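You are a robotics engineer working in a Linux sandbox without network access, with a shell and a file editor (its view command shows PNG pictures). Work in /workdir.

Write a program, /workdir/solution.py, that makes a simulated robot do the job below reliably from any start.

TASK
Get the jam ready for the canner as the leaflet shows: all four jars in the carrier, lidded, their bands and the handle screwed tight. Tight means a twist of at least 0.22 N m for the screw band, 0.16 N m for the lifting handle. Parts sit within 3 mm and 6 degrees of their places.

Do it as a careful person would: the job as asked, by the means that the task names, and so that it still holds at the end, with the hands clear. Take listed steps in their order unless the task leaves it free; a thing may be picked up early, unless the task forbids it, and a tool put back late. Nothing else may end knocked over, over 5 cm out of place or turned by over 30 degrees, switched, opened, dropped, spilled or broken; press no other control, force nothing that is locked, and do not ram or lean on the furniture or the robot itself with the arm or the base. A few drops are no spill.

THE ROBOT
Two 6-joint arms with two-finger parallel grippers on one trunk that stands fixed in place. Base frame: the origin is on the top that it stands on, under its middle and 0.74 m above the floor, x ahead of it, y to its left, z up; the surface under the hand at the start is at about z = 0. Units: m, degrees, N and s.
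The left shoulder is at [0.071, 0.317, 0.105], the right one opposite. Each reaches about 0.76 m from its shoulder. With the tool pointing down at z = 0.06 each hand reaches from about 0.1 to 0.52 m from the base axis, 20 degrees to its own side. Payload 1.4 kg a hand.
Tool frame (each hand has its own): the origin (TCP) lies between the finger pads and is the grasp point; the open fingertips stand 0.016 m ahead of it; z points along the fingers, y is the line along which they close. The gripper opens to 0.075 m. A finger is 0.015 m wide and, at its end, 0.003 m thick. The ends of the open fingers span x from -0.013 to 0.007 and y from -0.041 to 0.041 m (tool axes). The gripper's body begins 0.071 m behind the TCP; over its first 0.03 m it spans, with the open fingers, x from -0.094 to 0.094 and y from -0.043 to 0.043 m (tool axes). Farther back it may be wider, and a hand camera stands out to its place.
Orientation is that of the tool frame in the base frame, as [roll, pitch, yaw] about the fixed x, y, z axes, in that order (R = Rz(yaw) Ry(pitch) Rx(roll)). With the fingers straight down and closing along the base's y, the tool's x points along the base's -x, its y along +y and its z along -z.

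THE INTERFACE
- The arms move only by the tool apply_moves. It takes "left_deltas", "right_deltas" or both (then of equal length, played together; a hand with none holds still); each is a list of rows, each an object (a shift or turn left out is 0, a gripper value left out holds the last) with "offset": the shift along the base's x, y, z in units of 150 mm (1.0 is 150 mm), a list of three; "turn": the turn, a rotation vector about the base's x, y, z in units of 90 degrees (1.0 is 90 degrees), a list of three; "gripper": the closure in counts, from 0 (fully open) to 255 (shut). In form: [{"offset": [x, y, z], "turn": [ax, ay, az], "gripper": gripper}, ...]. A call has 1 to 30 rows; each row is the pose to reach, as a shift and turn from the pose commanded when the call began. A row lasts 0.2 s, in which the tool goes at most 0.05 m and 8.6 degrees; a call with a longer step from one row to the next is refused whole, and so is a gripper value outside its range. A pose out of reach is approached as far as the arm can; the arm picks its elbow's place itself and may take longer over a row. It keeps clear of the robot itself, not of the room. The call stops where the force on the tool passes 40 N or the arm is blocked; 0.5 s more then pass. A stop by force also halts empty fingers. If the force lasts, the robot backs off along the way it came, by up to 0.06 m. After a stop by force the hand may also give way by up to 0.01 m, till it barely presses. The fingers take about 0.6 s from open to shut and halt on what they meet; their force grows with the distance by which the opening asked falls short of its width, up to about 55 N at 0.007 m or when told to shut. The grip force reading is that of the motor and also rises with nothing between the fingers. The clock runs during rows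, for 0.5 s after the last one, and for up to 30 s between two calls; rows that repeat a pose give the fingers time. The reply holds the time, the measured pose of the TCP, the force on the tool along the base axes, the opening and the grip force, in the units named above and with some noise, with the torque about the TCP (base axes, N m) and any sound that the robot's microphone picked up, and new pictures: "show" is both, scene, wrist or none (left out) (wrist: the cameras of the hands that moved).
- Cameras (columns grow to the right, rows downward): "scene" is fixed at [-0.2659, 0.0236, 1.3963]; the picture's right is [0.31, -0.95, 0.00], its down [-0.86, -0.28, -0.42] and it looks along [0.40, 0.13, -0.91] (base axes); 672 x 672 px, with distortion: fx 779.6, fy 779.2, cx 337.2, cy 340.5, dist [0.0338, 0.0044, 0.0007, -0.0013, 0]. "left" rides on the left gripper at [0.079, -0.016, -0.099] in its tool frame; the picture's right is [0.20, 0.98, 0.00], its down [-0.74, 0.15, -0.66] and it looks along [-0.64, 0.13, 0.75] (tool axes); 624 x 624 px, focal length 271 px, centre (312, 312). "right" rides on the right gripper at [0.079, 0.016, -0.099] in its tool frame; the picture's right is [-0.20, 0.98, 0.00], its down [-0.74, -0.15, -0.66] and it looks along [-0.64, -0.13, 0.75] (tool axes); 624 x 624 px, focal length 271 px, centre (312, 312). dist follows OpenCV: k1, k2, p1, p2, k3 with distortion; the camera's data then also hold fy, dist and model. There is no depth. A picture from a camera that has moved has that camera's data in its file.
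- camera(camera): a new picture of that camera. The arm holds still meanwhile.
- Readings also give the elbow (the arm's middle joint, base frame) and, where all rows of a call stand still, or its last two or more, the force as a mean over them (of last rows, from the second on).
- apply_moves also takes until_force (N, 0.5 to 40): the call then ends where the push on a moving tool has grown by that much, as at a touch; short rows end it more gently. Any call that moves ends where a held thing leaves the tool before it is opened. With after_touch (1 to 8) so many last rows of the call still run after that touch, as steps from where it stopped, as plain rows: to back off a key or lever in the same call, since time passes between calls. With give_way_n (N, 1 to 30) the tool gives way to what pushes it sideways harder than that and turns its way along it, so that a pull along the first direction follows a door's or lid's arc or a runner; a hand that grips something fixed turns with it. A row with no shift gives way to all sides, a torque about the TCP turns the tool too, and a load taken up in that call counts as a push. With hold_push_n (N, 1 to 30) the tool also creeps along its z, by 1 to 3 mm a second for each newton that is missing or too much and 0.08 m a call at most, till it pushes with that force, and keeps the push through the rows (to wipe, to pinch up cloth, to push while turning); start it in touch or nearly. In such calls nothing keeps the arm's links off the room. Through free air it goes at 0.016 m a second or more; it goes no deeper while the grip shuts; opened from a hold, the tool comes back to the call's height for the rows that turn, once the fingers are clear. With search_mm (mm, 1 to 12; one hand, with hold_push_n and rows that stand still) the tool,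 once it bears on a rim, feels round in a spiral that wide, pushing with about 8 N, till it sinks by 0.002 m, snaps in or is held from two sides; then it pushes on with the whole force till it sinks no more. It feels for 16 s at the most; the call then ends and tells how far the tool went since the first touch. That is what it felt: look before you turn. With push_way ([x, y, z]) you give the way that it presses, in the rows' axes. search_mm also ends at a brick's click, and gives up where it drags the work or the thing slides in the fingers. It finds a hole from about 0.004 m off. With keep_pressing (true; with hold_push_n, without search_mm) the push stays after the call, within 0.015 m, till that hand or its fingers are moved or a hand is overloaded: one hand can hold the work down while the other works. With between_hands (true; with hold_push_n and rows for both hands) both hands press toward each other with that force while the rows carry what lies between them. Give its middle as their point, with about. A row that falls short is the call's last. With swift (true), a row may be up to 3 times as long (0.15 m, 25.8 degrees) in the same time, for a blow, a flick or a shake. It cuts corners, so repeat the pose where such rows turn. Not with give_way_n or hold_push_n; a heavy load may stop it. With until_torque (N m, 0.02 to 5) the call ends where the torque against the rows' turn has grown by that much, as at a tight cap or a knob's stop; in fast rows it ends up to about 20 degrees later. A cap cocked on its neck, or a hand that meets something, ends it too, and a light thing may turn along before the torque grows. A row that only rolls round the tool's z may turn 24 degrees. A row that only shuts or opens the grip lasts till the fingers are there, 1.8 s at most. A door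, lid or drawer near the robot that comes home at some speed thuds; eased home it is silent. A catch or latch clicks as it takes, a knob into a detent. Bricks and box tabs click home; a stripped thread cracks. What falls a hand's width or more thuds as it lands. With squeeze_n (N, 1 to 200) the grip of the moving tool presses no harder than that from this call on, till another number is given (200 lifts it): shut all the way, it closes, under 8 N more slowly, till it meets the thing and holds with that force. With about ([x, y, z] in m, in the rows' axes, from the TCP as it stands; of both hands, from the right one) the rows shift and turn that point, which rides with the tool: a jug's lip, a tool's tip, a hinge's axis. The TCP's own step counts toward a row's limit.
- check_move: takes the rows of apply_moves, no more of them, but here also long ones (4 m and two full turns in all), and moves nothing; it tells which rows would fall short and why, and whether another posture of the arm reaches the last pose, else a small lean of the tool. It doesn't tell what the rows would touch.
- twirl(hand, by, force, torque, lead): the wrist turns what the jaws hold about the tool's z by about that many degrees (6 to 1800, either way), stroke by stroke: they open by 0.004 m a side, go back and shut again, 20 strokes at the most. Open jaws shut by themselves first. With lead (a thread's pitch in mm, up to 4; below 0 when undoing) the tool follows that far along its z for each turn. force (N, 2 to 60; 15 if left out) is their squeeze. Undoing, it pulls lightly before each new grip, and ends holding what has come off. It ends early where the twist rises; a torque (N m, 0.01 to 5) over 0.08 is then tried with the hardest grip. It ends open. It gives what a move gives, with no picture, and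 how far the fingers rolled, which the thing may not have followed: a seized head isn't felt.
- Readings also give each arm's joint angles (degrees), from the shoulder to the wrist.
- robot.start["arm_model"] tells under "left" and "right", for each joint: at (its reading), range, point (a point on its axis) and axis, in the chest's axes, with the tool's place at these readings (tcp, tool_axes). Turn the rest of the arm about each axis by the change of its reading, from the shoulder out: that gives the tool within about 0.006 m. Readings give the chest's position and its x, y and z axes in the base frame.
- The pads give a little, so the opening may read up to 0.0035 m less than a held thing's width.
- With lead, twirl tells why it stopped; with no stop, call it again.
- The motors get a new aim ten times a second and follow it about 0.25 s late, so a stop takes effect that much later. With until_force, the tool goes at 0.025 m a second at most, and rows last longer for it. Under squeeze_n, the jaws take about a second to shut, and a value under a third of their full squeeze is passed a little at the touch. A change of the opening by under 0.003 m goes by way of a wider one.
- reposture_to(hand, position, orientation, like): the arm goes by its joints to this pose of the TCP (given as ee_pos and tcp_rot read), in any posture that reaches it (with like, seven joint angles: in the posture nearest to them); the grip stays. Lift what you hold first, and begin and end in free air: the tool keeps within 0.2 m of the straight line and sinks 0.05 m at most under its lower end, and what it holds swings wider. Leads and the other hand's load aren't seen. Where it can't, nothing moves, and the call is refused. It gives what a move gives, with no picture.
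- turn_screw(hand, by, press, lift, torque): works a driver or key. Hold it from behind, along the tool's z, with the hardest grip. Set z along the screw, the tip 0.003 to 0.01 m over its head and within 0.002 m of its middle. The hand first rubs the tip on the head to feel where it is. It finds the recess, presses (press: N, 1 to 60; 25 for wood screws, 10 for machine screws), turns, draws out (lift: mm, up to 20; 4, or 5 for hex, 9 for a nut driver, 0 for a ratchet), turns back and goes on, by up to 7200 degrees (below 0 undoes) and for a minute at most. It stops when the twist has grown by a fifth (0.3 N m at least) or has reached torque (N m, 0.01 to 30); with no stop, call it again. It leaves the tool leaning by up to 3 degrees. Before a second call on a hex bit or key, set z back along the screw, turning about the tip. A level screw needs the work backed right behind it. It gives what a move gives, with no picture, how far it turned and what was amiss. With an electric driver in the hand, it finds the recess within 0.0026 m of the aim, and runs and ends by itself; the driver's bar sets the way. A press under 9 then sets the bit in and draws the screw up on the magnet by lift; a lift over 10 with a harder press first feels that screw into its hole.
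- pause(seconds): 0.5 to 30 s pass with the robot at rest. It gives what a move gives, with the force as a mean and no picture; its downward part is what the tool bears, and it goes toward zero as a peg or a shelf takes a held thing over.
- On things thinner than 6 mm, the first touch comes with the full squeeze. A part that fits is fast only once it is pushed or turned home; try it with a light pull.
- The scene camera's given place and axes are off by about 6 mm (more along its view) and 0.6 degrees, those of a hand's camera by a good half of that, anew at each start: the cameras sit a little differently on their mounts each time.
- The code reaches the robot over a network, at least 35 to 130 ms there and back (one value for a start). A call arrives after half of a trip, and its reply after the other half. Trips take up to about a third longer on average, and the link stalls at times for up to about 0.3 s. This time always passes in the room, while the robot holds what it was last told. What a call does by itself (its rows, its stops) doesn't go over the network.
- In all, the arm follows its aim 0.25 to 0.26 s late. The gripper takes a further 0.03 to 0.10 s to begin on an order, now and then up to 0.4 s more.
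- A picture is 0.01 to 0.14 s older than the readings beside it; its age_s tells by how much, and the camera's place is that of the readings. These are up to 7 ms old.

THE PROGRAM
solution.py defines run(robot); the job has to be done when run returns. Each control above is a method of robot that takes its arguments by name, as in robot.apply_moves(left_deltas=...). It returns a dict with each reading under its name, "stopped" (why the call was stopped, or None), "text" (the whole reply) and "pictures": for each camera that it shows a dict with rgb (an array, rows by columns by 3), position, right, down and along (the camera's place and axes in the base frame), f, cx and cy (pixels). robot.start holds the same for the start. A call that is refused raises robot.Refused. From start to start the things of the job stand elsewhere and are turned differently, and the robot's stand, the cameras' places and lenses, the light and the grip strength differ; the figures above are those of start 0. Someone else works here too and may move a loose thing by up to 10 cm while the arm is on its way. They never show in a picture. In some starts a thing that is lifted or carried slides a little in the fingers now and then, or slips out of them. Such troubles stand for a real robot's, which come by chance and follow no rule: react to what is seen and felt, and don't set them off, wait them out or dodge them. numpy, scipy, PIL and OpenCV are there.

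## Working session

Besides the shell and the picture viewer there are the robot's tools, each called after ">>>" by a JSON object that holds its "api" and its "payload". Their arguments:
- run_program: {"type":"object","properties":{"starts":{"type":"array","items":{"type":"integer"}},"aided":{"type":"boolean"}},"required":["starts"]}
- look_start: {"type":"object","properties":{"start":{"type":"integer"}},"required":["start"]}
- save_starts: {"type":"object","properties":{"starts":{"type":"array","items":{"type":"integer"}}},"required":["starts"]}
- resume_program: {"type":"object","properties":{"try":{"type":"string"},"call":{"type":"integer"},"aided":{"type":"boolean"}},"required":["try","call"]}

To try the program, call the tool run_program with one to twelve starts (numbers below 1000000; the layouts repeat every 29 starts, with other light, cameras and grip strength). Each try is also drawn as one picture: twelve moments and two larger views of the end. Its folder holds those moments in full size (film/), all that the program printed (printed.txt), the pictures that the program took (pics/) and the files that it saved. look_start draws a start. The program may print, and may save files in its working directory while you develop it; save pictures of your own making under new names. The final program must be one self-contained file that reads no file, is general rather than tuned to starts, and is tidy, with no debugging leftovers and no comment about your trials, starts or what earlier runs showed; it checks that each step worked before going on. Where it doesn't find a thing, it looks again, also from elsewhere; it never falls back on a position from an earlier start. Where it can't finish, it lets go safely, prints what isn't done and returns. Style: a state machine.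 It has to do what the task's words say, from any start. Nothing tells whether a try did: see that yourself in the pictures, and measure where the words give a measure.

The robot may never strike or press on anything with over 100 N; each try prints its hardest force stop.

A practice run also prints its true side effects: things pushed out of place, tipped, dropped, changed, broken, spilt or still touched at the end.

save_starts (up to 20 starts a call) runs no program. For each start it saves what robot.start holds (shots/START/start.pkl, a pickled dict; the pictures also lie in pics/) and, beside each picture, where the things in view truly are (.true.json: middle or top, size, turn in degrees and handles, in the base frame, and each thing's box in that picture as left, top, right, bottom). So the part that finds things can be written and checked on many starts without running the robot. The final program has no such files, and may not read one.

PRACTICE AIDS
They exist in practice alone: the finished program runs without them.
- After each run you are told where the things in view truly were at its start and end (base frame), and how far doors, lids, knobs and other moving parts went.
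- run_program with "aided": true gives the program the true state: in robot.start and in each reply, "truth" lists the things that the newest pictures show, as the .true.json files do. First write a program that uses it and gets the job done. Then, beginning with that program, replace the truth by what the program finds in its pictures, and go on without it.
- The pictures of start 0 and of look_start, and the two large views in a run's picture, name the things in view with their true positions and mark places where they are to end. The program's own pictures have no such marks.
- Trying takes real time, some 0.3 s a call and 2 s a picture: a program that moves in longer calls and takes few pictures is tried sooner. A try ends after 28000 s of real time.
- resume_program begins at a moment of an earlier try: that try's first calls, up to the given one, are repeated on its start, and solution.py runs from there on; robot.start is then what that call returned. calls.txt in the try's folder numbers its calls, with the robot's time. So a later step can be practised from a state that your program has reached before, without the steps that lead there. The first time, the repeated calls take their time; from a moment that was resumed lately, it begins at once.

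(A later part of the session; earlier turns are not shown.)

```bash
cd /workdir/runs; for s in 14 15 17 22 34; do echo "== $s"; grep -E " tighten " 031_start$s/out.txt | sed -e 's/ z-\?[0-9]*\]/]/g' | cut -c1-520; done
```

```text
== 14
[262 717s] tighten turned 430 w 0.0502 [350 18/15 M-0.02] [360 27/23 M0.10] [370 28/22 M0.10] [380 28/21 M0.10] [390 29/20 M0.09] [400 27/22 M0.14] [410 27/22 M0.10] [420 28/22 M0.05] [430 28/24 M0.03] yaw -62.0 below 42.0 diff 256.0 car (array([387., 190.]), 178.0) jar (array([1.3, 0. , 5. ]), 0) gaps [  3.7   5.9   0.6 -24.2  15.3  -9.1]
[274 734s] tighten turned 490 w 0.0506 [430 19/12 M-0.11] [440 25/22 M0.08] [450 29/22 M0.05] [460 28/23 M0.18] [470 28/24 M0.35] [480 26/24 M0.31] [490 28/24 M0.34] yaw -116.0 below 21.0 diff 223.0 car (array([387., 190.]), 178.0) jar (array([1.3, 1. , 5. ]), 0) gaps [  4.8   6.2   2.1 -14.2  19.8 -10.2]
[323 842s] tighten turned 430 w 0.0506 [350 17/13 M0.02] [360 27/18 M0.17] [370 25/18 M0.15] [380 27/18 M0.16] [390 26/18 M0.16] [400 26/18 M0.15] [410 30/19 M0.17] [420 29/18 M0.15] [430 30/19 M0.11] yaw -17.0 below 179.0 diff 164.0 car (array([387., 190.]), 178.0) jar (array([-1. , -1.3,  6. ]), 1) gaps [ -2.9   7.    7.3  19.8 -23.6   3.8]
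[334 857s] tighten turned 480 w 0.0502 [430 17/14 M-0.03] [440 26/19 M0.18] [450 26/19 M0.14] [460 28/19 M0.34] [470 32/20 M0.40] [480 28/18 M0.44] yaw -64.0 below 162.0 diff 134.0 car (array([387., 190.]), 178.0) jar (array([ 0. , -1.3,  5. ]), 1) gaps [ -3.9   5.3   5.6   2.4 -26.6   2.7]
[397 1013s] tighten turned 430 w 0.0504 [350 17/17 M0.05] [360 26/17 M0.12] [370 27/18 M0.16] [380 26/18 M0.17] [390 26/20 M0.16] [400 26/19 M0.11] [410 26/18 M0.13] [420 28/20 M0.11] [430 28/18 M0.14] yaw -84.0 below 14.0 diff 262.0 car (array([387., 190.]), 178.0) jar (array([-1.3, -1. ,  6. ]), 1) gaps [ -4.2   8.8   7.2  19.8 -23.7   4. ]
[409 1030s] tighten turned 490 w 0.0504 [430 19/16 M-0.05] [440 26/18 M0.15] [450 25/18 M0.16] [460 26/19 M0.30] [470 26/18 M0.34] [480 24/20 M0.36] [490 26/19 M0.35] yaw -142.0 below -13.0 diff 231.0 car (array([387., 189.]), 178.0) jar (array([-0.3, -1. ,  5. ]), 1) gaps [ -4.9   6.6   6.5   9.7 -26.5   2.8]
[481 1194s] tighten turned 430 w 0.0506 [350 17/13 M0.00] [360 24/21 M0.09] [370 27/22 M0.08] [380 28/22 M0.07] [390 28/23 M0.07] [400 27/23 M0.05] [410 27/23 M0.07] [420 28/22 M0.05] [430 29/24 M0.00] yaw -113.0 below -55.0 diff 302.0 car (array([387., 190.]), 178.0) jar (array([2. , 0.3, 5. ]), 0) gaps [  4.7   7.5   1.4 -22.2  16.3  -9.5]
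[492 1209s] tighten turned 480 w 0.0506 [430 17/12 M-0.02] [440 25/23 M0.05] [450 27/22 M0.05] [460 28/22 M0.27] [470 30/24 M0.38] [480 29/23 M0.33] yaw -162.0 below -73.0 diff 271.0 car (array([387., 190.]), 178.0) jar (array([1. , 1.3, 5. ]), 0) gaps [  6.6   8.4   3.6  -4.9  21.5 -10.7]
[589 1430s] tighten turned 1350 w 0.0308 [1260 11/1 M-0.01] [1270 15/2 M0.08] [1280 12/2 M0.03] [1290 13/2 M0.08] [1300 13/2 M0.05] [1310 14/1 M0.01] [1320 13/1 M0.03] [1330 14/2 M0.06] [1340 15/0 M0.06] [1350 14/2 M0.02] yaw 72.0 below 178.0 diff 254.0 car (array([388., 190.]), 178.0) jar None gaps [ 0.   3.9  1.9  1.8  1.1 -1.7]
[604 1450s] tighten turned 1440 w 0.0308 [1350 10/1 M-0.06] [1360 14/0 M0.04] [1370 17/2 M0.09] [1380 14/2 M0.08] [1390 13/2 M0.04] [1400 15/2 M0.09] [1410 14/2 M0.06] [1420 14/2 M0.07] [1430 14/2 M0.08] [1440 14/2 M0.19] yaw -17.0 below 178.0 diff 165.0 car (array([388., 190.]), 178.0) jar None gaps [ 0.2  3.9  1.9  1.8  0.6 -2.6]
[612 1462s] tighten turned 1460 w 0.0308 [1440 9/1 M0.10] [1450 14/3 M0.37] [1460 13/2 M0.67] yaw -33.0 below 178.0 diff 149.0 car (array([388., 190.]), 178.0) jar None gaps [ 0.4  2.7  3.2  3.3 -1.9 -4.1]
== 15
[240 662s] tighten turned 430 w 0.0503 [350 17/13 M0.03] [360 26/18 M0.18] [370 25/18 M0.17] [380 26/17 M0.20] [390 26/18 M0.21] [400 26/19 M0.16] [410 26/19 M0.19] [420 28/19 M0.17] [430 28/18 M0.15] yaw 87.0 below 127.0 diff 320.0 car (array([372., 211.]), -106.0) jar (array([ 0. , -0.3,  5. ]), 1) gaps [ -4.1   8.4   7.2  20.  -22.3   4. ]
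[252 679s] tighten turned 490 w 0.0503 [430 16/16 M0.00] [440 25/16 M0.16] [450 26/17 M0.17] [460 26/18 M0.27] [470 26/18 M0.44] [480 23/17 M0.37] [490 25/19 M0.47] yaw 28.0 below 103.0 diff 285.0 car (array([372., 211.]), -106.0) jar (array([ 0. , -1.3,  5. ]), 0) gaps [ -4.6   7.    5.9   9.2 -25.5   2.3]
[319 839s] tighten turned 430 w 0.0503 [350 20/16 M0.04] [360 26/18 M0.20] [370 26/16 M0.14] [380 26/18 M0.18] [390 27/18 M0.21] [400 26/18 M0.19] [410 28/18 M0.19] [420 27/17 M0.18] [430 28/17 M0.20] yaw -82.0 below -98.0 diff 16.0 car (array([372., 210.]), -106.0) jar (array([-1.3, -1. ,  5. ]), 1) gaps [ -3.    6.5   7.3  19.9 -22.1   3.8]
[333 859s] tighten turned 510 w 0.0499 [430 17/13 M-0.04] [440 25/16 M0.17] [450 27/17 M0.10] [460 26/16 M0.21] [470 27/17 M0.41] [480 26/16 M0.38] [490 27/17 M0.38] [500 27/16 M0.17] [510 28/15 M0.39] yaw -156.0 below -137.0 diff 341.0 car (array([372., 209.]), -106.0) jar (array([-1.3, -1. ,  5. ]), 0) gaps [ -2.8   6.4   7.4  20.1 -22.6   2.3]
[342 872s] tighten turned 540 w 0.0507 [510 16/12 M0.02] [520 26/16 M0.37] [530 26/16 M0.45] [540 26/17 M0.42] yaw 174.0 below -167.0 diff 341.0 car (array([372., 209.]), -106.0) jar (array([-0.3, -1. ,  5. ]), 0) gaps [ -3.2   4.1   3.9  -9.5 -24.4   2.9]
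[411 1040s] tighten turned 430 w 0.0499 [350 18/13 M0.03] [360 27/17 M0.19] [370 27/17 M0.22] [380 28/17 M0.17] [390 26/18 M0.21] [400 26/17 M0.15] [410 26/18 M0.18] [420 26/17 M0.22] [430 28/18 M0.16] yaw -110.0 below 0.0 diff 250.0 car (array([372., 209.]), -106.0) jar (array([-1. , -1.7,  5. ]), 1) gaps [ -3.1   6.5   7.4  19.9 -22.2   3.7]
[422 1055s] tighten turned 480 w 0.0503 [430 17/15 M0.04] [440 26/18 M0.21] [450 28/19 M0.15] [460 27/18 M0.28] [470 27/17 M0.48] [480 27/18 M0.41] yaw -158.0 below -12.0 diff 214.0 car (array([372., 208.]), -106.0) jar (array([-0. , -0.7,  5. ]), 0) gaps [ -3.5   5.6   4.8   1.4 -26.3   2.5]
[494 1228s] tighten turned 430 w 0.0503 [350 18/15 M-0.01] [360 26/17 M0.16] [370 26/17 M0.24] [380 27/19 M0.23] [390 25/18 M0.21] [400 24/18 M0.17] [410 26/19 M0.21] [420 28/17 M0.17] [430 28/18 M0.15] yaw 82.0 below -30.0 diff 112.0 car (array([372., 208.]), -106.0) jar (array([-0.7, -1. ,  5. ]), 1) gaps [ -4.3   8.2   7.4  19.8 -22.4   3.7]
[506 1245s] tighten turned 490 w 0.0503 [430 17/17 M-0.03] [440 25/18 M0.22] [450 26/18 M0.16] [460 27/18 M0.21] [470 26/18 M0.42] [480 26/19 M0.38] [490 27/19 M0.42] yaw 23.0 below -56.0 diff 79.0 car (array([372., 208.]), -106.0) jar (array([ 0.3, -2. ,  5. ]), 1) gaps [ -4.6   6.4   6.6   9.5 -25.9   2.2]
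[623 1510s] tighten turned 1370 w 0.0308 [1280 7/2 M-0.01] [1290 15/3 M0.04] [1300 14/2 M0.08] [1310 14/1 M0.10] [1320 14/2 M0.03] [1330 14/1 M0.08] [1340 14/1 M0.11] [1350 14/1 M0.07] [1360 13/1 M0.09] [1370 12/2 M0.08] yaw 47.0 below -106.0 diff 153.0 car (array([372., 207.]), -106.0) jar None gaps [ 0.2  3.6  2.7  5.9 -0.2 -1.9]
[638 1530s] tighten turned 1460 w 0.0308 [1370 7/2 M-0.05] [1380 14/2 M0.05] [1390 14/1 M0.00] [1400 13/1 M0.06] [1410 13/1 M0.08] [1420 14/1 M0.10] [1430 14/0 M0.06] [1440 15/1 M0.09] [1450 15/1 M0.21] [1460 13/3 M0.30] yaw -40.0 below -106.0 diff 66.0 car (array([372., 207.]), -106.0) jar None gaps [ 0.3  3.8  2.3  6.5 -0.7 -3. ]
[645 1541s] tighten turned 1470 w 0.0304 [1460 6/2 M-0.13] [1470 14/3 M0.42] yaw -47.0 below -106.0 diff 59.0 car (array([372., 207.]), -106.0) jar None gaps [ 0.4  2.3  2.9  0.7 -3.5 -2.7]
== 17
[243 664s] tighten turned 430 w 0.0504 [350 16/11 M-0.04] [360 25/22 M0.03] [370 31/22 M0.04] [380 25/20 M0.06] [390 27/20 M0.04] [400 28/20 M0.03] [410 27/24 M0.03] [420 27/24 M0.05] [430 27/24 M0.04] yaw -99.0 below 68.0 diff 193.0 car (array([212.,  51.]), -72.0) jar (array([-0.8,  1. ,  5. ]), 1) gaps [  4.1   7.1   0.6 -24.1  14.   -8.1]
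[255 682s] tighten turned 490 w 0.0503 [430 15/11 M-0.08] [440 26/21 M0.02] [450 31/20 M0.02] [460 27/20 M0.17] [470 28/20 M0.28] [480 28/21 M0.25] [490 28/21 M0.22] yaw -159.0 below 41.0 diff 160.0 car (array([212.,  51.]), -72.0) jar (array([-0.8,  1. ,  5. ]), 0) gaps [  4.7   7.3   2.1 -14.4  18.6  -9.2]
[304 789s] tighten turned 430 w 0.0503 [340 16/11 M-0.06] [350 27/21 M0.09] [360 27/21 M0.13] [370 27/21 M0.13] [380 28/19 M0.15] [390 26/19 M0.14] [400 28/20 M0.13] [410 27/19 M0.13] [420 28/21 M0.15] [430 27/21 M0.15] yaw -69.0 below 71.0 diff 220.0 car (array([212.,  51.]), -72.0) jar (array([-0. , -0.2,  5. ]), 1) gaps [ -4.1   5.8   8.5  20.7 -22.3   3.7]
[316 806s] tighten turned 490 w 0.0502 [430 17/13 M0.00] [440 26/20 M0.10] [450 27/20 M0.10] [460 26/20 M0.27] [470 27/19 M0.35] [480 27/19 M0.35] [490 27/21 M0.37] yaw -128.0 below 43.0 diff 189.0 car (array([212.,  51.]), -72.0) jar (array([ 1. , -0.2,  5. ]), 0) gaps [ -5.    5.6   5.8   3.8 -26.3   2.1]
[368 920s] tighten turned 430 w 0.0501 [370 16/17 M-0.06] [380 25/18 M0.15] [390 26/18 M0.14] [400 27/18 M0.19] [410 30/19 M0.15] [420 28/19 M0.16] [430 28/20 M0.19] yaw -102.0 below 59.0 diff 199.0 car (array([212.,  51.]), -72.0) jar (array([1.8, 0. , 5. ]), 1) gaps [ -5.    8.3   5.8   9.4 -26.2   4.1]
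[380 936s] tighten turned 490 w 0.0503 [430 18/14 M-0.05] [440 25/18 M0.13] [450 26/19 M0.21] [460 27/18 M0.25] [470 30/19 M0.43] [480 25/18 M0.40] [490 28/18 M0.41] yaw -161.0 below 35.0 diff 164.0 car (array([213.,  51.]), -72.0) jar (array([0.8, 1. , 5. ]), 0) gaps [ -5.1   8.1   6.1   9.2 -26.2   3. ]
[456 1120s] tighten turned 430 w 0.0506 [350 18/11 M-0.05] [360 27/21 M0.04] [370 26/22 M0.04] [380 28/23 M0.03] [390 28/22 M0.03] [400 28/23 M0.03] [410 27/21 M0.02] [420 26/22 M0.01] [430 29/22 M-0.02] yaw -138.0 below -19.0 diff 241.0 car (array([213.,  52.]), -72.0) jar (array([ 2. , -0.8,  5. ]), 0) gaps [  3.    4.9   0.2 -24.7  14.7  -8.5]
[468 1136s] tighten turned 490 w 0.0504 [430 17/11 M-0.13] [440 26/21 M0.01] [450 29/21 M0.05] [460 28/21 M0.07] [470 28/23 M0.31] [480 27/23 M0.28] [490 27/22 M0.23] yaw 163.0 below -42.0 diff 205.0 car (array([214.,  52.]), -73.0) jar (array([0. , 0.7, 5. ]), 0) gaps [  4.    4.9   2.  -15.3  19.2  -9.5]
[566 1359s] tighten turned 1370 w 0.0307 [1280 11/1 M-0.07] [1290 15/1 M0.09] [1300 15/2 M0.06] [1310 15/2 M0.09] [1320 14/1 M0.03] [1330 14/3 M0.02] [1340 14/2 M0.05] [1350 14/1 M0.05] [1360 14/1 M0.03] [1370 14/2 M0.05] yaw -63.0 below -73.0 diff 10.0 car (array([214.,  52.]), -73.0) jar None gaps [ 0.1  3.5  1.9  0.9  0.2 -1.6]
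[581 1379s] tighten turned 1460 w 0.0306 [1370 12/1 M-0.06] [1380 19/1 M0.04] [1390 14/2 M0.08] [1400 14/3 M0.09] [1410 15/2 M0.06] [1420 15/2 M0.06] [1430 15/3 M0.03] [1440 15/2 M0.14] [1450 14/2 M0.25] [1460 15/2 M0.32] yaw -150.0 below -73.0 diff 283.0 car (array([214.,  52.]), -73.0) jar None gaps [ 0.1  3.3  2.1  0.9  0.  -3.2]
== 22
[259 695s] tighten turned 430 w 0.0508 [350 16/10 M-0.10] [360 25/21 M-0.02] [370 26/20 M0.01] [380 28/21 M0.05] [390 28/20 M0.05] [400 27/25 M0.03] [410 28/22 M0.00] [420 27/24 M0.01] [430 27/23 M0.00] yaw -83.0 below 102.0 diff 175.0 car (array([424., 190.]), 16.0) jar (array([1. , 0.7, 5. ]), 0) gaps [  4.1   6.9   0.7 -24.6  14.   -8. ]
[270 710s] tighten turned 480 w 0.0501 [430 17/13 M-0.05] [440 25/22 M0.04] [450 25/22 M0.04] [460 27/21 M0.22] [470 24/21 M0.27] [480 27/23 M0.40] yaw -124.0 below 90.0 diff 146.0 car (array([424., 191.]), 16.0) jar (array([1. , 0.7, 5. ]), 0) gaps [  5.7   6.9   3.5  -8.7  21.  -10.1]
[338 878s] tighten turned 430 w 0.0508 [350 18/11 M-0.15] [360 25/22 M-0.02] [370 27/22 M-0.02] [380 27/22 M0.05] [390 28/23 M-0.03] [400 28/23 M0.01] [410 27/23 M-0.02] [420 26/24 M-0.02] [430 27/24 M-0.04] yaw 117.0 below -91.0 diff 208.0 car (array([425., 191.]), 16.0) jar (array([0.7, 1. , 5. ]), 0) gaps [  3.4   5.7   0.5 -24.6  14.3  -8.1]
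[349 894s] tighten turned 480 w 0.0501 [430 17/11 M-0.09] [440 25/22 M0.01] [450 28/20 M0.03] [460 27/22 M0.11] [470 28/23 M0.27] [480 27/23 M0.34] yaw 70.0 below -106.0 diff 176.0 car (array([425., 191.]), 16.0) jar (array([0.7, 2. , 5. ]), 1) gaps [  4.7   6.    3.3  -9.1  21.3 -10.2]
[399 1002s] tighten turned 430 w 0.0504 [360 17/16 M0.00] [370 24/18 M0.23] [380 25/17 M0.24] [390 25/18 M0.22] [400 26/18 M0.26] [410 26/18 M0.25] [420 32/18 M0.22] [430 30/18 M0.23] yaw -67.0 below -142.0 diff 75.0 car (array([425., 191.]), 15.0) jar (array([-1. , -1.2,  5. ]), 1) gaps [ -5.    8.9   6.8  18.5 -24.2   4.4]
[410 1018s] tighten turned 480 w 0.0505 [430 17/16 M0.04] [440 25/15 M0.22] [450 26/17 M0.19] [460 24/16 M0.47] [470 24/16 M0.50] [480 26/17 M0.47] yaw -115.0 below -160.0 diff 45.0 car (array([425., 191.]), 15.0) jar (array([ 0. , -1.2,  5. ]), 0) gaps [ -4.8   6.8   5.1   5.8 -27.3   3.6]
[484 1191s] tighten turned 430 w 0.0503 [350 16/14 M-0.02] [360 23/22 M0.03] [370 24/22 M0.04] [380 30/21 M0.03] [390 27/22 M0.01] [400 28/22 M0.02] [410 28/22 M0.04] [420 28/22 M-0.01] [430 29/22 M-0.01] yaw -166.0 below -99.0 diff 293.0 car (array([425., 191.]), 15.0) jar (array([0.8, 1. , 5. ]), 0) gaps [  4.7   8.4   0.9 -21.9  16.3  -9.4]
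[495 1206s] tighten turned 480 w 0.051 [430 16/11 M-0.17] [440 24/23 M-0.03] [450 24/21 M-0.02] [460 30/23 M0.19] [470 27/23 M0.25] [480 28/24 M0.23] yaw 146.0 below -116.0 diff 262.0 car (array([425., 192.]), 15.0) jar (array([0.8, 1. , 5. ]), 0) gaps [  6.9   9.    3.8  -5.5  21.  -10.3]
[591 1426s] tighten turned 1350 w 0.0307 [1260 8/2 M-0.03] [1270 15/2 M0.05] [1280 13/3 M0.05] [1290 13/2 M0.08] [1300 13/2 M0.07] [1310 14/2 M0.06] [1320 13/1 M0.07] [1330 14/1 M0.08] [1340 14/2 M0.10] [1350 14/3 M0.04] yaw -11.0 below 15.0 diff 334.0 car (array([426., 191.]), 15.0) jar None gaps [ 0.1  4.3  2.   1.7  0.7 -1.5]
[606 1447s] tighten turned 1440 w 0.0307 [1350 6/2 M-0.07] [1360 13/1 M0.07] [1370 13/3 M0.07] [1380 14/3 M0.06] [1390 14/2 M0.07] [1400 14/3 M0.05] [1410 14/3 M0.03] [1420 13/1 M0.04] [1430 14/2 M0.05] [1440 13/2 M0.12] yaw -99.0 below 15.0 diff 246.0 car (array([426., 191.]), 15.0) jar None gaps [ 0.1  4.2  2.2  1.6  0.4 -1.8]
[615 1460s] tighten turned 1470 w 0.0307 [1440 8/2 M-0.12] [1450 12/1 M0.27] [1460 14/3 M0.35] [1470 13/3 M0.82] yaw -120.0 below 15.0 diff 225.0 car (array([426., 191.]), 15.0) jar None gaps [ 0.1  4.4  2.2  4.4 -1.1 -5.6]
== 34
[267 734s] tighten turned 430 w 0.0503 [350 17/11 M-0.09] [360 24/19 M0.01] [370 28/19 M0.06] [380 26/20 M0.03] [390 26/20 M0.05] [400 27/20 M0.06] [410 27/21 M0.07] [420 27/22 M0.08] [430 27/24 M0.04] yaw 9.0 below -118.0 diff 127.0 car (array([413.,  29.]), -88.0) jar (array([0. , 0.3, 5. ]), 0) gaps [  4.4   7.4   0.9 -24.5  13.8  -8.3]
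[278 749s] tighten turned 480 w 0.0507 [430 16/12 M-0.03] [440 23/21 M0.06] [450 26/21 M0.07] [460 26/20 M0.20] [470 26/20 M0.37] [480 27/22 M0.35] yaw -39.0 below -133.0 diff 94.0 car (array([413.,  29.]), -88.0) jar (array([-1. ,  0.3,  5. ]), 0) gaps [  5.6   7.3   3.9  -9.1  19.9 -10.1]
[351 934s] tighten turned 430 w 0.0503 [350 17/10 M-0.06] [360 25/21 M0.10] [370 26/20 M0.07] [380 27/21 M0.08] [390 26/19 M0.10] [400 28/22 M0.05] [410 28/23 M0.08] [420 27/25 M0.05] [430 27/25 M0.03] yaw 39.0 below 24.0 diff 15.0 car (array([413.,  29.]), -88.0) jar (array([1.3, 1. , 5. ]), 1) gaps [  4.1   6.9   0.8 -24.4  14.5  -8.3]
[363 951s] tighten turned 490 w 0.0507 [430 16/11 M-0.07] [440 24/21 M0.09] [450 24/20 M0.07] [460 27/20 M0.19] [470 26/19 M0.27] [480 26/21 M0.29] [490 28/22 M0.33] yaw -19.0 below -3.0 diff 344.0 car (array([413.,  29.]), -88.0) jar (array([1.3, 1. , 5. ]), 0) gaps [  4.7   7.1   2.3 -14.4  18.9 -10.2]
[434 1095s] tighten turned 447 w 0.0503 [367 14/10 M-0.06] [377 20/19 M0.01] [387 20/18 M0.03] [397 26/18 M0.05] [407 24/19 M0.05] [417 25/20 M0.03] [427 24/20 M0.01] [437 23/21 M0.03] [447 23/22 M0.02] yaw 134.0 below 131.0 diff 3.0 car (array([413.,  30.]), -88.0) jar (array([-0.3,  1. ,  5. ]), 1) gaps [  4.4   7.9   1.7 -19.1  13.3  -7.7]
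[449 1116s] tighten turned 486 w 0.0507 [456 15/10 M-0.08] [466 19/18 M0.22] [476 19/18 M0.23] [486 26/17 M0.26] yaw 97.0 below 108.0 diff 349.0 car (array([413.,  30.]), -88.0) jar (array([-1.3,  0. ,  5. ]), 0) gaps [ 6.5  8.4  5.8  5.4 16.8 -8.7]
[536 1304s] tighten turned 438 w 0.0503 [358 14/10 M0.01] [368 21/20 M0.05] [378 24/19 M0.09] [388 28/19 M0.09] [398 27/20 M0.10] [408 25/21 M0.04] [418 26/20 M0.06] [428 26/22 M0.05] [438 26/22 M0.00] yaw -60.0 below 145.0 diff 155.0 car (array([413.,  31.]), -88.0) jar (array([ 2. , -0.3,  5. ]), 0) gaps [  4.4   7.8   1.9 -20.7  14.7  -8.7]
[550 1323s] tighten turned 518 w 0.0507 [438 16/11 M-0.11] [448 22/20 M0.02] [458 23/19 M0.07] [468 29/20 M0.05] [478 26/21 M0.06] [488 26/20 M0.03] [498 25/21 M0.04] [508 26/22 M0.03] [518 25/22 M-0.04] yaw -139.0 below 145.0 diff 76.0 car (array([414.,  31.]), -89.0) jar (array([0.2, 0.5, 5. ]), 1) gaps [  4.4   7.8   1.7 -20.6  14.3  -8.3]
[560 1338s] tighten turned 558 w 0.0503 [518 15/10 M-0.09] [528 22/19 M0.06] [538 23/19 M0.26] [548 29/20 M0.30] [558 26/21 M0.38] yaw -177.0 below 127.0 diff 56.0 car (array([414.,  32.]), -89.0) jar (array([0.2, 0.5, 5. ]), 0) gaps [ 6.5  8.3  5.   0.9 20.1 -9.9]
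[669 1576s] tighten turned 1380 w 0.0307 [1290 7/5 M-0.08] [1300 13/3 M0.08] [1310 13/3 M0.07] [1320 17/1 M0.08] [1330 13/3 M0.06] [1340 13/3 M0.03] [1350 13/2 M0.07] [1360 12/3 M0.03] [1370 12/4 M0.05] [1380 13/2 M0.05] yaw -39.0 below -89.0 diff 50.0 car (array([414.,  32.]), -89.0) jar None gaps [ 0.3  4.8  2.2  2.3  0.9 -1.5]
[682 1593s] tighten turned 1450 w 0.0307 [1380 7/3 M-0.02] [1390 13/4 M0.06] [1400 15/3 M0.05] [1410 13/1 M0.05] [1420 14/3 M0.08] [1430 12/3 M0.12] [1440 13/2 M0.25] [1450 13/2 M0.37] yaw -107.0 below -89.0 diff 342.0 car (array([414.,  32.]), -89.0) jar None gaps [ 0.3  5.2  1.7  4.5  0.5 -3. ]
```

```bash
cd /workdir/runs; head -30 031_start12/out.txt | cut -c1-250; echo; grep -v settle 031_start18/out.txt | awk '/=== lid/{p=1} p' | cut -c1-200 | head -90
```

```text
[6 17s] start 
[11 38s] seek_carrier 
[24 90s] calibrate 
   l [ 0.1 -0.2  0.  -1.9  0.  -1. ] [ 3.2 -3.5 -0.2 -0.2 -3.8 -1.1] sd [0.6 0.3 0.6 0.5 0.1 0.5] [3.  2.8 1.8 0.9 1.1 1.6]
   r [ 1.2  0.4 -0.4 -6.5 -2.8 -1. ] [-1.3  2.5  1.7  7.2 -0.4 -5. ] sd [0.4 0.5 0.8 0.8 0.2 0.5] [3.2 2.9 2.5 1.6 1.8 2. ]
   missing 13 n 0 C [365.7 298.1   0. ] leaflet None
!! survey: no clear route for the right arm
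[47 187s] recover -> choose
[47 187s] choose 
!! survey: no clear route for the right arm
[71 288s] recover -> choose
[71 288s] choose 
!! survey: no clear route for the right arm
[95 390s] recover -> choose
[95 390s] choose 
!! survey: no clear route for the right arm
[119 495s] recover -> choose
[119 495s] choose 
!! survey: no clear route for the right arm
[143 600s] recover -> choose
[143 600s] choose 
!! survey: no clear route for the right arm
[167 705s] recover -> choose
[167 705s] choose 
!! survey: no clear route for the right arm
[191 808s] recover -> choose
[191 808s] choose 
!! survey: no clear route for the right arm
[215 912s] recover -> choose
[215 912s] choose 

[127 376s] choose === lid left lean 15 from [269.    3.7] r363 roll -50 to 2 [345.5 134.6] r330 roll -50 stroke None 0.0 cost -2.5
[130 390s] approach seen-true [-1.6 -1.3 -0.5]
[133 396s] grasp 
[134 398s] lift w 0.0437 grip [ 1.4 -0.1  9.9] tilt [ 0.  -0.8] sd [0.7 0.2 1.1] held True abs [-1.3 -0.7  1.7] truetilt 1
[135 403s] carry w 0.0437 grip [ 1.7 -0.2  9.3] tilt [ 0.  -1.1] sd [0.6 0.2 1. ] held True REL [-0.4  1.9 -0.3] dots True car True truetilt 0
[140 411s] place off [-0.1  1.4  0.1] F [-0.5 -0.1  6.8] -> release
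[142 414s] release 
[143 417s] check share 1.0 measured (array([-0.3,  1.5,  0. ]), 1.1) true (array([-0., -0.,  0.]), 0) 
[143 417s] choose === lid left lean 22 from [439.1 -43.8] r512 roll -30 to 0 [415.4 246.7] r359 roll -50 stroke None 0.0 cost -1.3
[146 430s] approach seen-true [ 0.1 -0.7 -0.5]
[149 436s] grasp 
[150 438s] lift w 0.0434 grip [-0.4 -0.1 12. ] tilt [ 0.3 -0.7] sd [0.8 0.2 1.1] held True abs [-1.  -1.   1.5] truetilt 1
[152 445s] carry w 0.0434 grip [-0.4 -0.2 12.1] tilt [ 0.4 -1. ] sd [0.7 0.2 1. ] held True REL [ 0.5  0.3 -1.5] dots True car True truetilt 1
[155 449s] place off [-1.  -0.  -2.4] F [0.5 0.7 5.6] -> release
[157 451s] release 
[158 454s] check share 1.0 measured (array([-0.9, -0.3, -2. ]), 1.2) true (array([-2.,  0.,  0.]), 0) 
[158 454s] choose === lid left lean 29 from [ 130.5 -193.8] r499 roll -40 to 1 [324.5 225.6] r275 roll -50 stroke None 0.0 cost -0.7
[164 475s] approach seen-true [-5.1 -9.  -0.5]
[169 485s] grasp 
[170 487s] lift w 0.0434 grip [-1.3  0.7 12.4] tilt [0.5 1.7] sd [0.9 0.2 1.3] held True abs [-6.3 -9.3  0.7] truetilt 1
[172 497s] carry w 0.0434 grip [-1.3  0.7 12.4] tilt [0.5 1.7] sd [2.9 0.2 5.2] held False REL [  6.3  -9.3 -10. ] dots False car True truetilt 3
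[175 501s] place off [-5.5  1.9 -4.5] F [0.1 1.  4.6] -> release
[177 504s] release 
[182 520s] check share 0.74 measured None true (array([-12.,  11.,   6.]), 0) 
[182 520s] choose === lid right lean 15 from [ 345.9 -212.1] r299 roll -50 to None [280.  -4.] r369 roll -50 stroke None 0.0 cost -0.3
[188 541s] approach seen-true [-1.  -1.5 -0.5]
[192 549s] grasp 
[193 551s] lift w 0.0434 grip [-1.1 -0.  10.7] tilt [ 0.1 -0.9] sd [1.  0.3 1.4] held True abs [-1.7 -1.6  1. ] truetilt 1
    text 194 ['stopped in row 7 (right hand): the held thing left the tool; the commanded pose is now the measured one']
!! carry: the right arm was stopped: stopped in row 7 (right hand): the held thing left the tool; the commanded pose is now the measured one
[198 563s] recover -> choose
[198 563s] choose === lid right lean 8 from [ 342.6 -205.2] r298 roll 0 to None [280.  -4.] r369 roll 0 stroke None 0.0 cost -0.5
[201 574s] approach seen-true [-1.6 -2.8 -0.5]
[204 580s] grasp 
[205 582s] lift w 0.0437 grip [-0.6 -0.  13.6] tilt [-0.1  0.3] sd [0.9 0.2 1.3] held True abs [-2.5 -2.4  0.5] truetilt 1
[206 587s] carry w 0.0437 grip [-0.7  0.  13.7] tilt [-0.1  0.3] sd [0.8 0.2 1.2] held True abs [-1.6 -3.5  1.9] truetilt 1
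[209 591s] place off [-0.9 -0.1  1.8] F [ 0.  -0.3  6.3] -> release
[211 594s] release 
[212 596s] check 
[212 596s] choose === lid left lean 15 from [281.   -2.6] r375 roll 0 to 3 [436.2 154.1] r403 roll 0 stroke None 0.0 cost -2.1
[219 623s] approach seen-true [-2.6  0.1 -0.5]
[232 649s] grasp 
[233 651s] lift w 0.0437 grip [-2.3 -0.2  7.1] tilt [ 0.4 -4.3] sd [0.7 0.2 1. ] held True abs [-3.4  0.8  1. ] truetilt 1
[235 657s] carry w 0.0437 grip [-2.3 -0.2  6.8] tilt [ 0.4 -4.4] sd [0.7 0.2 1. ] held True REL [-1.1  0.3 -0. ] dots True car True truetilt 1
[240 666s] place off [-0.7  0.9  0.2] F [ 2.3 -0.4  6.8] -> release
[242 668s] release 
[243 670s] check share 1.0 measured (array([-0.6, -0.6, -0.5]), 0.4) true (array([ 0., -1.,  0.]), 0) 
[243 670s] choose === band left lean 15 from [172.3 -75.7] r392 roll 0 to 2 [344.8 133.7] r330 roll 0 stroke [ 90. -90.  50. -30.] -22 cost -0.7
[247 685s] approach seen-true [-2.4  0.4 -0.5]
[261 713s] grasp 
[262 715s] lift w 0.0511 grip [ 5.1 -0.2  2.5] tilt [ 0.5 -3.9] sd [0.5 0.2 0.8] held True abs [-3.9  1.3  1.7] truetilt 1
[264 722s] carry w 0.0508 grip [ 4.9 -0.3  1.9] tilt [ 0.5 -4.2] sd [0.4 0.1 0.7] held True REL [-0.2  0.4 -0.4] dots True car True truetilt 0
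[273 738s] place off [-1.5 -0.5 -0.5] F [ 2.3 -1.1  7.2] -> engage
[275 743s] engage turned 0 w 0.0504 
[279 755s] screw turned 180 w 0.0504 [0 21/2 M-0.14 z-3] [180 21/2 M0.04 z-5]
[279 755s] tug None
[283 765s] regrip turned 180 w 0.0504 
[287 776s] screw turned 350 w 0.05 [180 21/1 M-0.05 z-9] [350 21/1 M0.04 z-12]
[287 776s] tug None
[290 783s] regrip turned 350 w 0.0504 
    text 300 ['taken']
[301 797s] tighten turned 430 w 0.05 [350 20/14 M0.05 z-11] [360 28/19 M0.24 z-13] [370 30/19 M0.26 z-15] [380 30/18 M0.29 z-16] [390 30/19 M0.28 z-17] [400 29/19 M0.25 z-17] [410 30/19 M0.23 z-18] [4
[304 803s] regrip turned 430 w 0.0508 
    text 312 ['taken']
[313 814s] tighten turned 490 w 0.05 [430 20/12 M-0.01 z-10] [440 29/18 M0.25 z-13] [450 28/19 M0.20 z-14] [460 31/18 M0.24 z-15] [470 30/18 M0.44 z-17] [480 29/20 M0.54 z-18] [490 32/19 M0.52 z-20] y
[315 816s] release 
[316 819s] check share None measured (array([-0.5,  0.6,  0.7]), 0.4) true (array([-0. , -0. , -0.5]), 0) yaw -122.0 below 42.0 diff 196.0
[316 819s] choose === band left lean 15 from [114.4 108.7] r199 roll 40 to 1 [323.6 223.6] r274 roll 0 stroke [ 90. -90.  50. -30.] -22 cost -0.5
[319 832s] approach seen-true [-0.3  0.  -0.5]
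[331 856s] grasp 
[332 858s] lift w 0.0508 grip [ 0.9 -0.1  3.3] tilt [ 0.2 -3.3] sd [0.5 0.2 0.8] held True abs [-3.3  0.1  2.6] truetilt 1
[334 865s] carry w 0.0504 grip [ 2.4 -0.2  3.3] tilt [ 0.3 -2.7] sd [0.4 0.1 0.7] held True REL [-0.4  0.4  0.8] dots True car True truetilt 2
!! place: the band doesn't go in
[344 885s] recover -> carry
[345 890s] carry w 0.05 grip [ 2.2 -0.2  3. ] tilt [-0.  -0.1] sd [0.4 0.1 0.7] held True REL [ 0.7 -0.6  0.2] dots True car True truetilt 4
[354 906s] place off [-0.  -1.4 -0.1] F [-1.8  1.2  8.7] -> engage
[356 909s] engage turned 0 w 0.0497 
[360 921s] screw turned 180 w 0.0497 [0 21/2 M-0.08 z-2] [180 21/2 M0.05 z-4]
[360 921s] tug None
[364 931s] regrip turned 180 w 0.05 
[368 942s] screw turned 350 w 0.05 [180 22/2 M-0.03 z-9] [350 23/2 M0.07 z-11]
[368 942s] tug None
[371 949s] regrip turned 350 w 0.0508 
    text 381 ['taken']
[382 963s] tighten turned 430 w 0.0504 [350 19/13 M0.03 z-12] [360 27/18 M0.26 z-12] [370 27/18 M0.27 z-13] [380 26/19 M0.28 z-15] [390 29/19 M0.28 z-19] [400 30/19 M0.29 z-20] [410 30/20 M0.25 z-20] 
    text 383 ["left hand out of reach, approached as far as the arm can: row 1 (row 1: the arm can't take that pose from this posture; short by 0.0 m and 4.0 degrees)"]
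!! regrip: the left arm was stopped: out of reach
[384 965s] recover -> tug
[384 965s] tug None
[387 971s] regrip turned 430 w 0.05 
```

```bash
cd /workdir/runs; awk '/=== lid/{exit} 1' 031_start18/out.txt | cut -c1-200; echo ....; awk '/^\[158 /,/^\[182 520s\] choose/' 031_start18/out.txt | cut -c1-200;  awk '/^\[212 596s\] choose/,/^\[262 /' 031_start18/out.txt | cut -c1-200
```

```text
[6 17s] start 
[16 58s] seek_carrier 
[32 120s] calibrate 
   l [-0.3 -0.4  0.1 -1.2 -0.4 -1.2] [ 2.1 -2.  -0.   1.1  1.1  0.3] sd [0.4 0.3 0.6 0.5 0.1 0.6] [2.9 2.5 1.9 1.  1.2 1.6]
   r [ 1.   0.3  0.1 -0.9 -2.7 -0.4] [ 1.4  0.9 -0.6  0.7  1.2 -1.1] sd [0.4 0.3 0.7 0.7 0.1 0.4] [2.8 2.5 2.  1.3 1.3 1.7]
   missing 13 n 0 C [381.6 188.6   0. ] leaflet None
[46 180s] survey 
   l [-0.6  0.  -0.1 -1.3 -0.5 -0.5] [ 2.  -0.5 -0.2  0.2 -0.6  0. ] sd [0.3 0.1 0.5 0.4 0.1 0.4] [2.7 2.4 1.7 0.6 0.9 1.5]
   r [ 1.   0.6  0.5 -1.5 -2.5 -0.1] [ 1.2 -0.4  3.3  1.8  0.2 -0.2] sd [0.3 0.2 0.5 0.5 0.1 0.4] [2.8 2.4 1.9 0.9 1.  1.5]
   missing 0 n 13 C [380.  190.1   0. ] leaflet (array([576., 132.,   0.]), np.float64(10.0))
[46 180s] choose === jar left lean 15 from [436.9 411. ] r393 roll 0 to 3 [435.9 155.1] r403 roll 0 stroke None 0.0 cost -1.7
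[49 190s] approach seen-true [ 3.3 -0.7  0. ]
     settle [-0.9  1.1 -1. ] -> [-0.9  1.1 -1. ] [-0.1  0.1  0.1] 0
     settle [-0.   0.3  3.1] -> [-0.4  0.2  0.8] [-0.1  0.1  0.5] 1
[52 196s] grasp 
[53 198s] lift w 0.0532 grip [-0.7 -0.1  4.9] tilt [0.3 0.1] sd [0.7 0.3 1.3] held True abs [ 3.8 -1.5  0.4] truetilt 1
[54 203s] carry w 0.0532 grip [-1.  -0.1  4.8] tilt [0.3 0.5] sd [0.6 0.3 1.2] held True REL [-0.4 -0.4 -0.1] dots True car True truetilt 1
     settle [-0.6  0.6  2.3] -> [-0.6  0.6  2.3] [ 0.1 -0.   0.2] 0
[57 208s] place off [-1.   0.3  0.2] F [ 1.3 -1.3  8.8] -> release
[59 212s] release 
[60 214s] check share 0.63 measured None true (array([ 0., -0., -0.]), 0) 
[60 214s] choose === jar left lean 15 from [301.5 386. ] r256 roll 0 to 0 [415.1 246. ] r359 roll 0 stroke None 0.0 cost -2.0
[64 226s] approach seen-true [2.4 0.6 0. ]
     settle [ 0.1  0.9 -0.6] -> [ 0.1  0.9 -0.6] [-0.   0.3 -0.2] 0
     settle [ 0.4 -0.9  0.4] -> [ 0.4 -0.9  0.4] [-0.3  0.1  0.1] 0
[66 230s] grasp 
[67 232s] lift w 0.0532 grip [0.3 0.  4.2] tilt [-0.1  0.2] sd [0.6 0.2 1. ] held True abs [0.4 1.3 0.5] truetilt 1
    text 68 ['stopped in row 8 (left hand): the held thing left the tool; the commanded pose is now the measured one']
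!! carry: the left arm was stopped: stopped in row 8 (left hand): the held thing left the tool; the commanded pose is now the measured one
[72 244s] recover -> choose
[72 244s] choose === jar left lean 8 from [304.3 380.5] r257 roll 50 to 0 [415.3 245.8] r359 roll 50 stroke None 0.0 cost -2.2
[75 253s] approach seen-true [2.8 0.2 0. ]
     settle [ 0.5  0.4 -0.9] -> [ 0.5  0.4 -0.9] [-0.1 -0.1 -0.2] 0
     settle [ 0.7  0.6 -0.7] -> [ 0.7  0.6 -0.7] [ 0.  -0.2  0.1] 0
[77 257s] grasp 
[78 259s] lift w 0.0536 grip [0.9 0.1 2.8] tilt [-0.2  0.3] sd [0.6 0.2 1. ] held True abs [ 1.9 -0.4  0.4] truetilt 1
[79 264s] carry w 0.0536 grip [0.8 0.2 2.8] tilt [-0.1  0.3] sd [0.6 0.2 0.9] held True REL [ 0.  -0.2 -0.3] dots True car True truetilt 1
     settle [ 0.5 -0.2  2. ] -> [ 0.5 -0.2  2. ] [ 0.  -0.4  0. ] 0
[82 269s] place off [-0.9 -0.8 -0.4] F [0.5 0.4 7.3] -> release
[84 272s] release 
[85 275s] check share 0.98 measured None true (array([-1.,  0., -0.]), 0) 
[85 275s] choose === jar left lean 8 from [197.2 291.5] r137 roll 40 to 2 [345.3 133.9] r330 roll 50 stroke None 0.0 cost -1.8
[88 284s] approach seen-true [0.9 2.2 0. ]
     settle [ 0.3  0.2 -0.2] -> [ 0.3  0.2 -0.2] [ 0.  -0.2 -0.4] 0
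     settle [ 0.7 -0.6 -0.1] -> [ 0.7 -0.6 -0.1] [-0.1  0.3  0.2] 0
[90 288s] grasp 
[91 291s] lift w 0.0532 grip [ 1.2 -0.1  3. ] tilt [ 0.4 -0.2] sd [0.6 0.2 0.9] held True abs [0.1 2.1 0.7] truetilt 0
    text 92 ['stopped in row 8 (left hand): the held thing left the tool; the commanded pose is now the measured one']
!! carry: the left arm was stopped: stopped in row 8 (left hand): the held thing left the tool; the commanded pose is now the measured one
[97 304s] recover -> choose
[97 304s] choose === jar left lean 22 from [227.5 501. ] r262 roll -50 to 2 [345.6 134.4] r330 roll -50 stroke None 0.0 cost -1.6
[100 313s] approach seen-true [5.1 1.8 0. ]
     settle [-1.8 -0.1 -1.1] -> [-1.8 -0.1 -1.1] [-0.   0.1 -0.2] 0
     settle [ 0.2 -1.6 -0.2] -> [-0.2 -0.8 -0.6] [ 0.2  0.1 -0.9] 1
[103 320s] grasp 
[104 322s] lift w 0.0532 grip [0.2 0.1 1.3] tilt [0.4 0.5] sd [0.5 0.2 0.8] held True abs [2.1 2.3 1.7] truetilt 1
[106 330s] carry w 0.0532 grip [-0.1  0.1  1.1] tilt [0.3 1.2] sd [0.4 0.2 0.8] held True REL [-0.4  1.3  0.4] dots True car True truetilt 1
     settle [ 0.1  0.3 -1. ] -> [ 0.1  0.3 -1. ] [0.2 0.1 0.2] 0
[109 335s] place off [-0.5  0.6  1.4] F [1.  1.1 8.6] -> release
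[111 337s] release 
[112 340s] check share 0.94 measured None true (array([-0., -1., -0.]), 0) 
[112 340s] choose === jar left lean 0 from [209.8 309.2] r150 roll -50 to 1 [324.5 225.6] r275 roll -60 stroke None 0.0 cost -1.3
[116 352s] approach seen-true [1.6 2.3 0. ]
     settle [ 1.1  0.6 -1.4] -> [ 1.1  0.6 -1.4] [-0.   0.1 -0.1] 0
     settle [ 0.4 -0.1 -0.6] -> [ 0.4 -0.1 -0.6] [-0.1  0.1 -0. ] 0
[118 356s] grasp 
[119 358s] lift w 0.0532 grip [ 0.1 -0.2  3.6] tilt [ 0.7 -0.2] sd [0.7 0.2 0.8] held True abs [-0.6  2.3 -1.1] truetilt 0
[120 363s] carry w 0.0532 grip [ 0.2 -0.2  2.4] tilt [0.8 0.1] sd [0.7 0.2 0.8] held True REL [-0.1  1.7  0.6] dots True car True truetilt 0
     settle [ 1.4 -0.3 -0.3] -> [-0.4 -0.4 -0.7] [0.  0.  1.9] 1
[124 369s] place off [-0.8  0.6  0.5] F [1.2 0.  7.6] -> release
[126 373s] release 
[127 376s] check share 1.0 measured None true (array([-1., -1., -0.]), 0) 
....
[158 454s] check share 1.0 measured (array([-0.9, -0.3, -2. ]), 1.2) true (array([-2.,  0.,  0.]), 0) 
[158 454s] choose === lid left lean 29 from [ 130.5 -193.8] r499 roll -40 to 1 [324.5 225.6] r275 roll -50 stroke None 0.0 cost -0.7
[164 475s] approach seen-true [-5.1 -9.  -0.5]
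     settle [ 2.6  6.6 -0.3] -> [1.2 1.4 0.6] [-0.7 -0.   1.6] 2
     settle [ 0.3  2.6 -0.4] -> [0.1 0.1 0.4] [-0.2  0.1  1. ] 1
[169 485s] grasp 
[170 487s] lift w 0.0434 grip [-1.3  0.7 12.4] tilt [0.5 1.7] sd [0.9 0.2 1.3] held True abs [-6.3 -9.3  0.7] truetilt 1
[172 497s] carry w 0.0434 grip [-1.3  0.7 12.4] tilt [0.5 1.7] sd [2.9 0.2 5.2] held False REL [  6.3  -9.3 -10. ] dots False car True truetilt 3
     settle [-0.3 -0.1 -1.5] -> [-0.3 -0.1 -1.5] [-0.   0.1  0.3] 0
[175 501s] place off [-5.5  1.9 -4.5] F [0.1 1.  4.6] -> release
[177 504s] release 
[182 520s] check share 0.74 measured None true (array([-12.,  11.,   6.]), 0) 
[182 520s] choose === lid right lean 15 from [ 345.9 -212.1] r299 roll -50 to None [280.  -4.] r369 roll -50 stroke None 0.0 cost -0.3
[212 596s] choose === lid left lean 15 from [281.   -2.6] r375 roll 0 to 3 [436.2 154.1] r403 roll 0 stroke None 0.0 cost -2.1
[219 623s] approach seen-true [-2.6  0.1 -0.5]
     settle [ 0.9 -3.2 -5.5] -> [ 0.9 -1.9 -1.8] [ 0.9  0.3 -1. ] 5
     settle [ 3.9 -5.1  7.3] -> [-2.1  1.  -1.7] [ 2.4  1.6 -0.7] 6
[232 649s] grasp 
[233 651s] lift w 0.0437 grip [-2.3 -0.2  7.1] tilt [ 0.4 -4.3] sd [0.7 0.2 1. ] held True abs [-3.4  0.8  1. ] truetilt 1
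[235 657s] carry w 0.0437 grip [-2.3 -0.2  6.8] tilt [ 0.4 -4.4] sd [0.7 0.2 1. ] held True REL [-1.1  0.3 -0. ] dots True car True truetilt 1
     settle [ 1.3 -0.7 -2.2] -> [ 0.2 -0.3  1.2] [ 0.7  1.4 -1.8] 2
[240 666s] place off [-0.7  0.9  0.2] F [ 2.3 -0.4  6.8] -> release
[242 668s] release 
[243 670s] check share 1.0 measured (array([-0.6, -0.6, -0.5]), 0.4) true (array([ 0., -1.,  0.]), 0) 
[243 670s] choose === band left lean 15 from [172.3 -75.7] r392 roll 0 to 2 [344.8 133.7] r330 roll 0 stroke [ 90. -90.  50. -30.] -22 cost -0.7
[247 685s] approach seen-true [-2.4  0.4 -0.5]
     settle [  0.   -5.7 -10.1] -> [-0.1 -0.7  3.2] [ 1.9  0.3 -0.9] 6
     settle [-0.1 -5.8  6.9] -> [ 0.8 -3.3 -1.6] [ 2.2  0.3 -1.1] 6
[261 713s] grasp 
[262 715s] lift w 0.0511 grip [ 5.1 -0.2  2.5] tilt [ 0.5 -3.9] sd [0.5 0.2 0.8] held True abs [-3.9  1.3  1.7] truetilt 1
```

```bash
cd /workdir/dev; cat vs.py; cat /tmp/q.py; cat p_dbg.py
```

```text
# vs.py run_start call,call,... cols size : contact sheet of logged views
import pickle,sys,cv2,numpy as np
from sheet import sheet
L,V=pickle.load(open(f'/workdir/runs/{sys.argv[1]}/log.pkl','rb'))
want=sys.argv[2].split(',')
S=[v for v in V if str(v['call']) in want or v['state'] in want]
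ims=[np.pad(cv2.imdecode(v['jpg'],1),((0,184),(0,0),(0,0))) for v in S][:int(sys.argv[5]) if len(sys.argv)>5 else 99]
cols=int(sys.argv[3]);size=int(sys.argv[4]);h=size*440//624
W=np.zeros(((len(ims)+cols-1)//cols*h,cols*size,3),np.uint8)
for i,(im,v) in enumerate(zip(ims,S)):
    im=cv2.resize(im[:440],(size,h),interpolation=cv2.INTER_AREA if size<624 else cv2.INTER_CUBIC);cv2.putText(im,f"{v['call']} {v['state']}",(4,14),0,.45,(255,255,0),1,cv2.LINE_AA)
    W[i//cols*h:(i//cols+1)*h,i%cols*size:(i%cols+1)*size]=im
cv2.imwrite('/tmp/m0.png',W[...,::-1])
import sys,pickle;import numpy as np
np.set_printoptions(precision=1,suppress=True,linewidth=200)
exec(open('/workdir/dev/s/a_geom.py').read())
run,lo,hi=sys.argv[1],int(sys.argv[2]),int(sys.argv[3])
L,V=pickle.load(open(f'/workdir/runs/{run}/log.pkl','rb'))
for c,(n,k,o) in enumerate(L,1):
    if lo<=c<=hi:
        h=k.get('hand') or next((x.split('_')[0] for x in k if x.endswith('_deltas')),None)
        if not h: continue
        b=np.array([.06,.3*(1 if h=='left' else -1),0]);R=Rotation.from_euler('xyz',o[h+'_tcp_rot'],degrees=True).as_matrix();p=np.array(o[h+'_ee_pos']);q=inverse(b,p,R)
        print(c,n,h,len(k.get(h+'_deltas',[])),'p',p*1e3,'r%.0f'%(span(p-b)*1e3),'q',deg(q),'m %.1f'%margin(q),'w',o[h+'_grip_width'],'F',o[h+'_ft_force'],o['stopped'] or '')
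import os
if os.environ.get('P'): exec(open(os.environ['P']).read())
LO,HI=map(int,os.environ['RANGE'].split(','));_c=[0];_rd=Arm.read
_fit=World.fit
def fit(s,view,marks,index,pose,play=None):
    import inspect;fr=inspect.currentframe();call=None;names=[]
    while fr:
        names.append(fr.f_code.co_name)
        if fr.f_code.co_name=='replay': call=fr.f_locals['call'];st=fr.f_locals['s']
        fr=fr.f_back
    a=view.arm;b=s.belief.x.copy();p0=a.pose()[0];ok=_fit(s,view,marks,index,pose,play)
    if LO<=call<=HI: print(call,st,a.name[0],names[1:3],len(marks.points),round(marks.noise,1),ok,'step2 %.1f'%NIS[-1],'hand',(a.pose()[0]-p0)*1e3,'thing',b[index]*1e3,(s.belief.x-b)[index]*1e3)
    return ok
World.fit=fit
```

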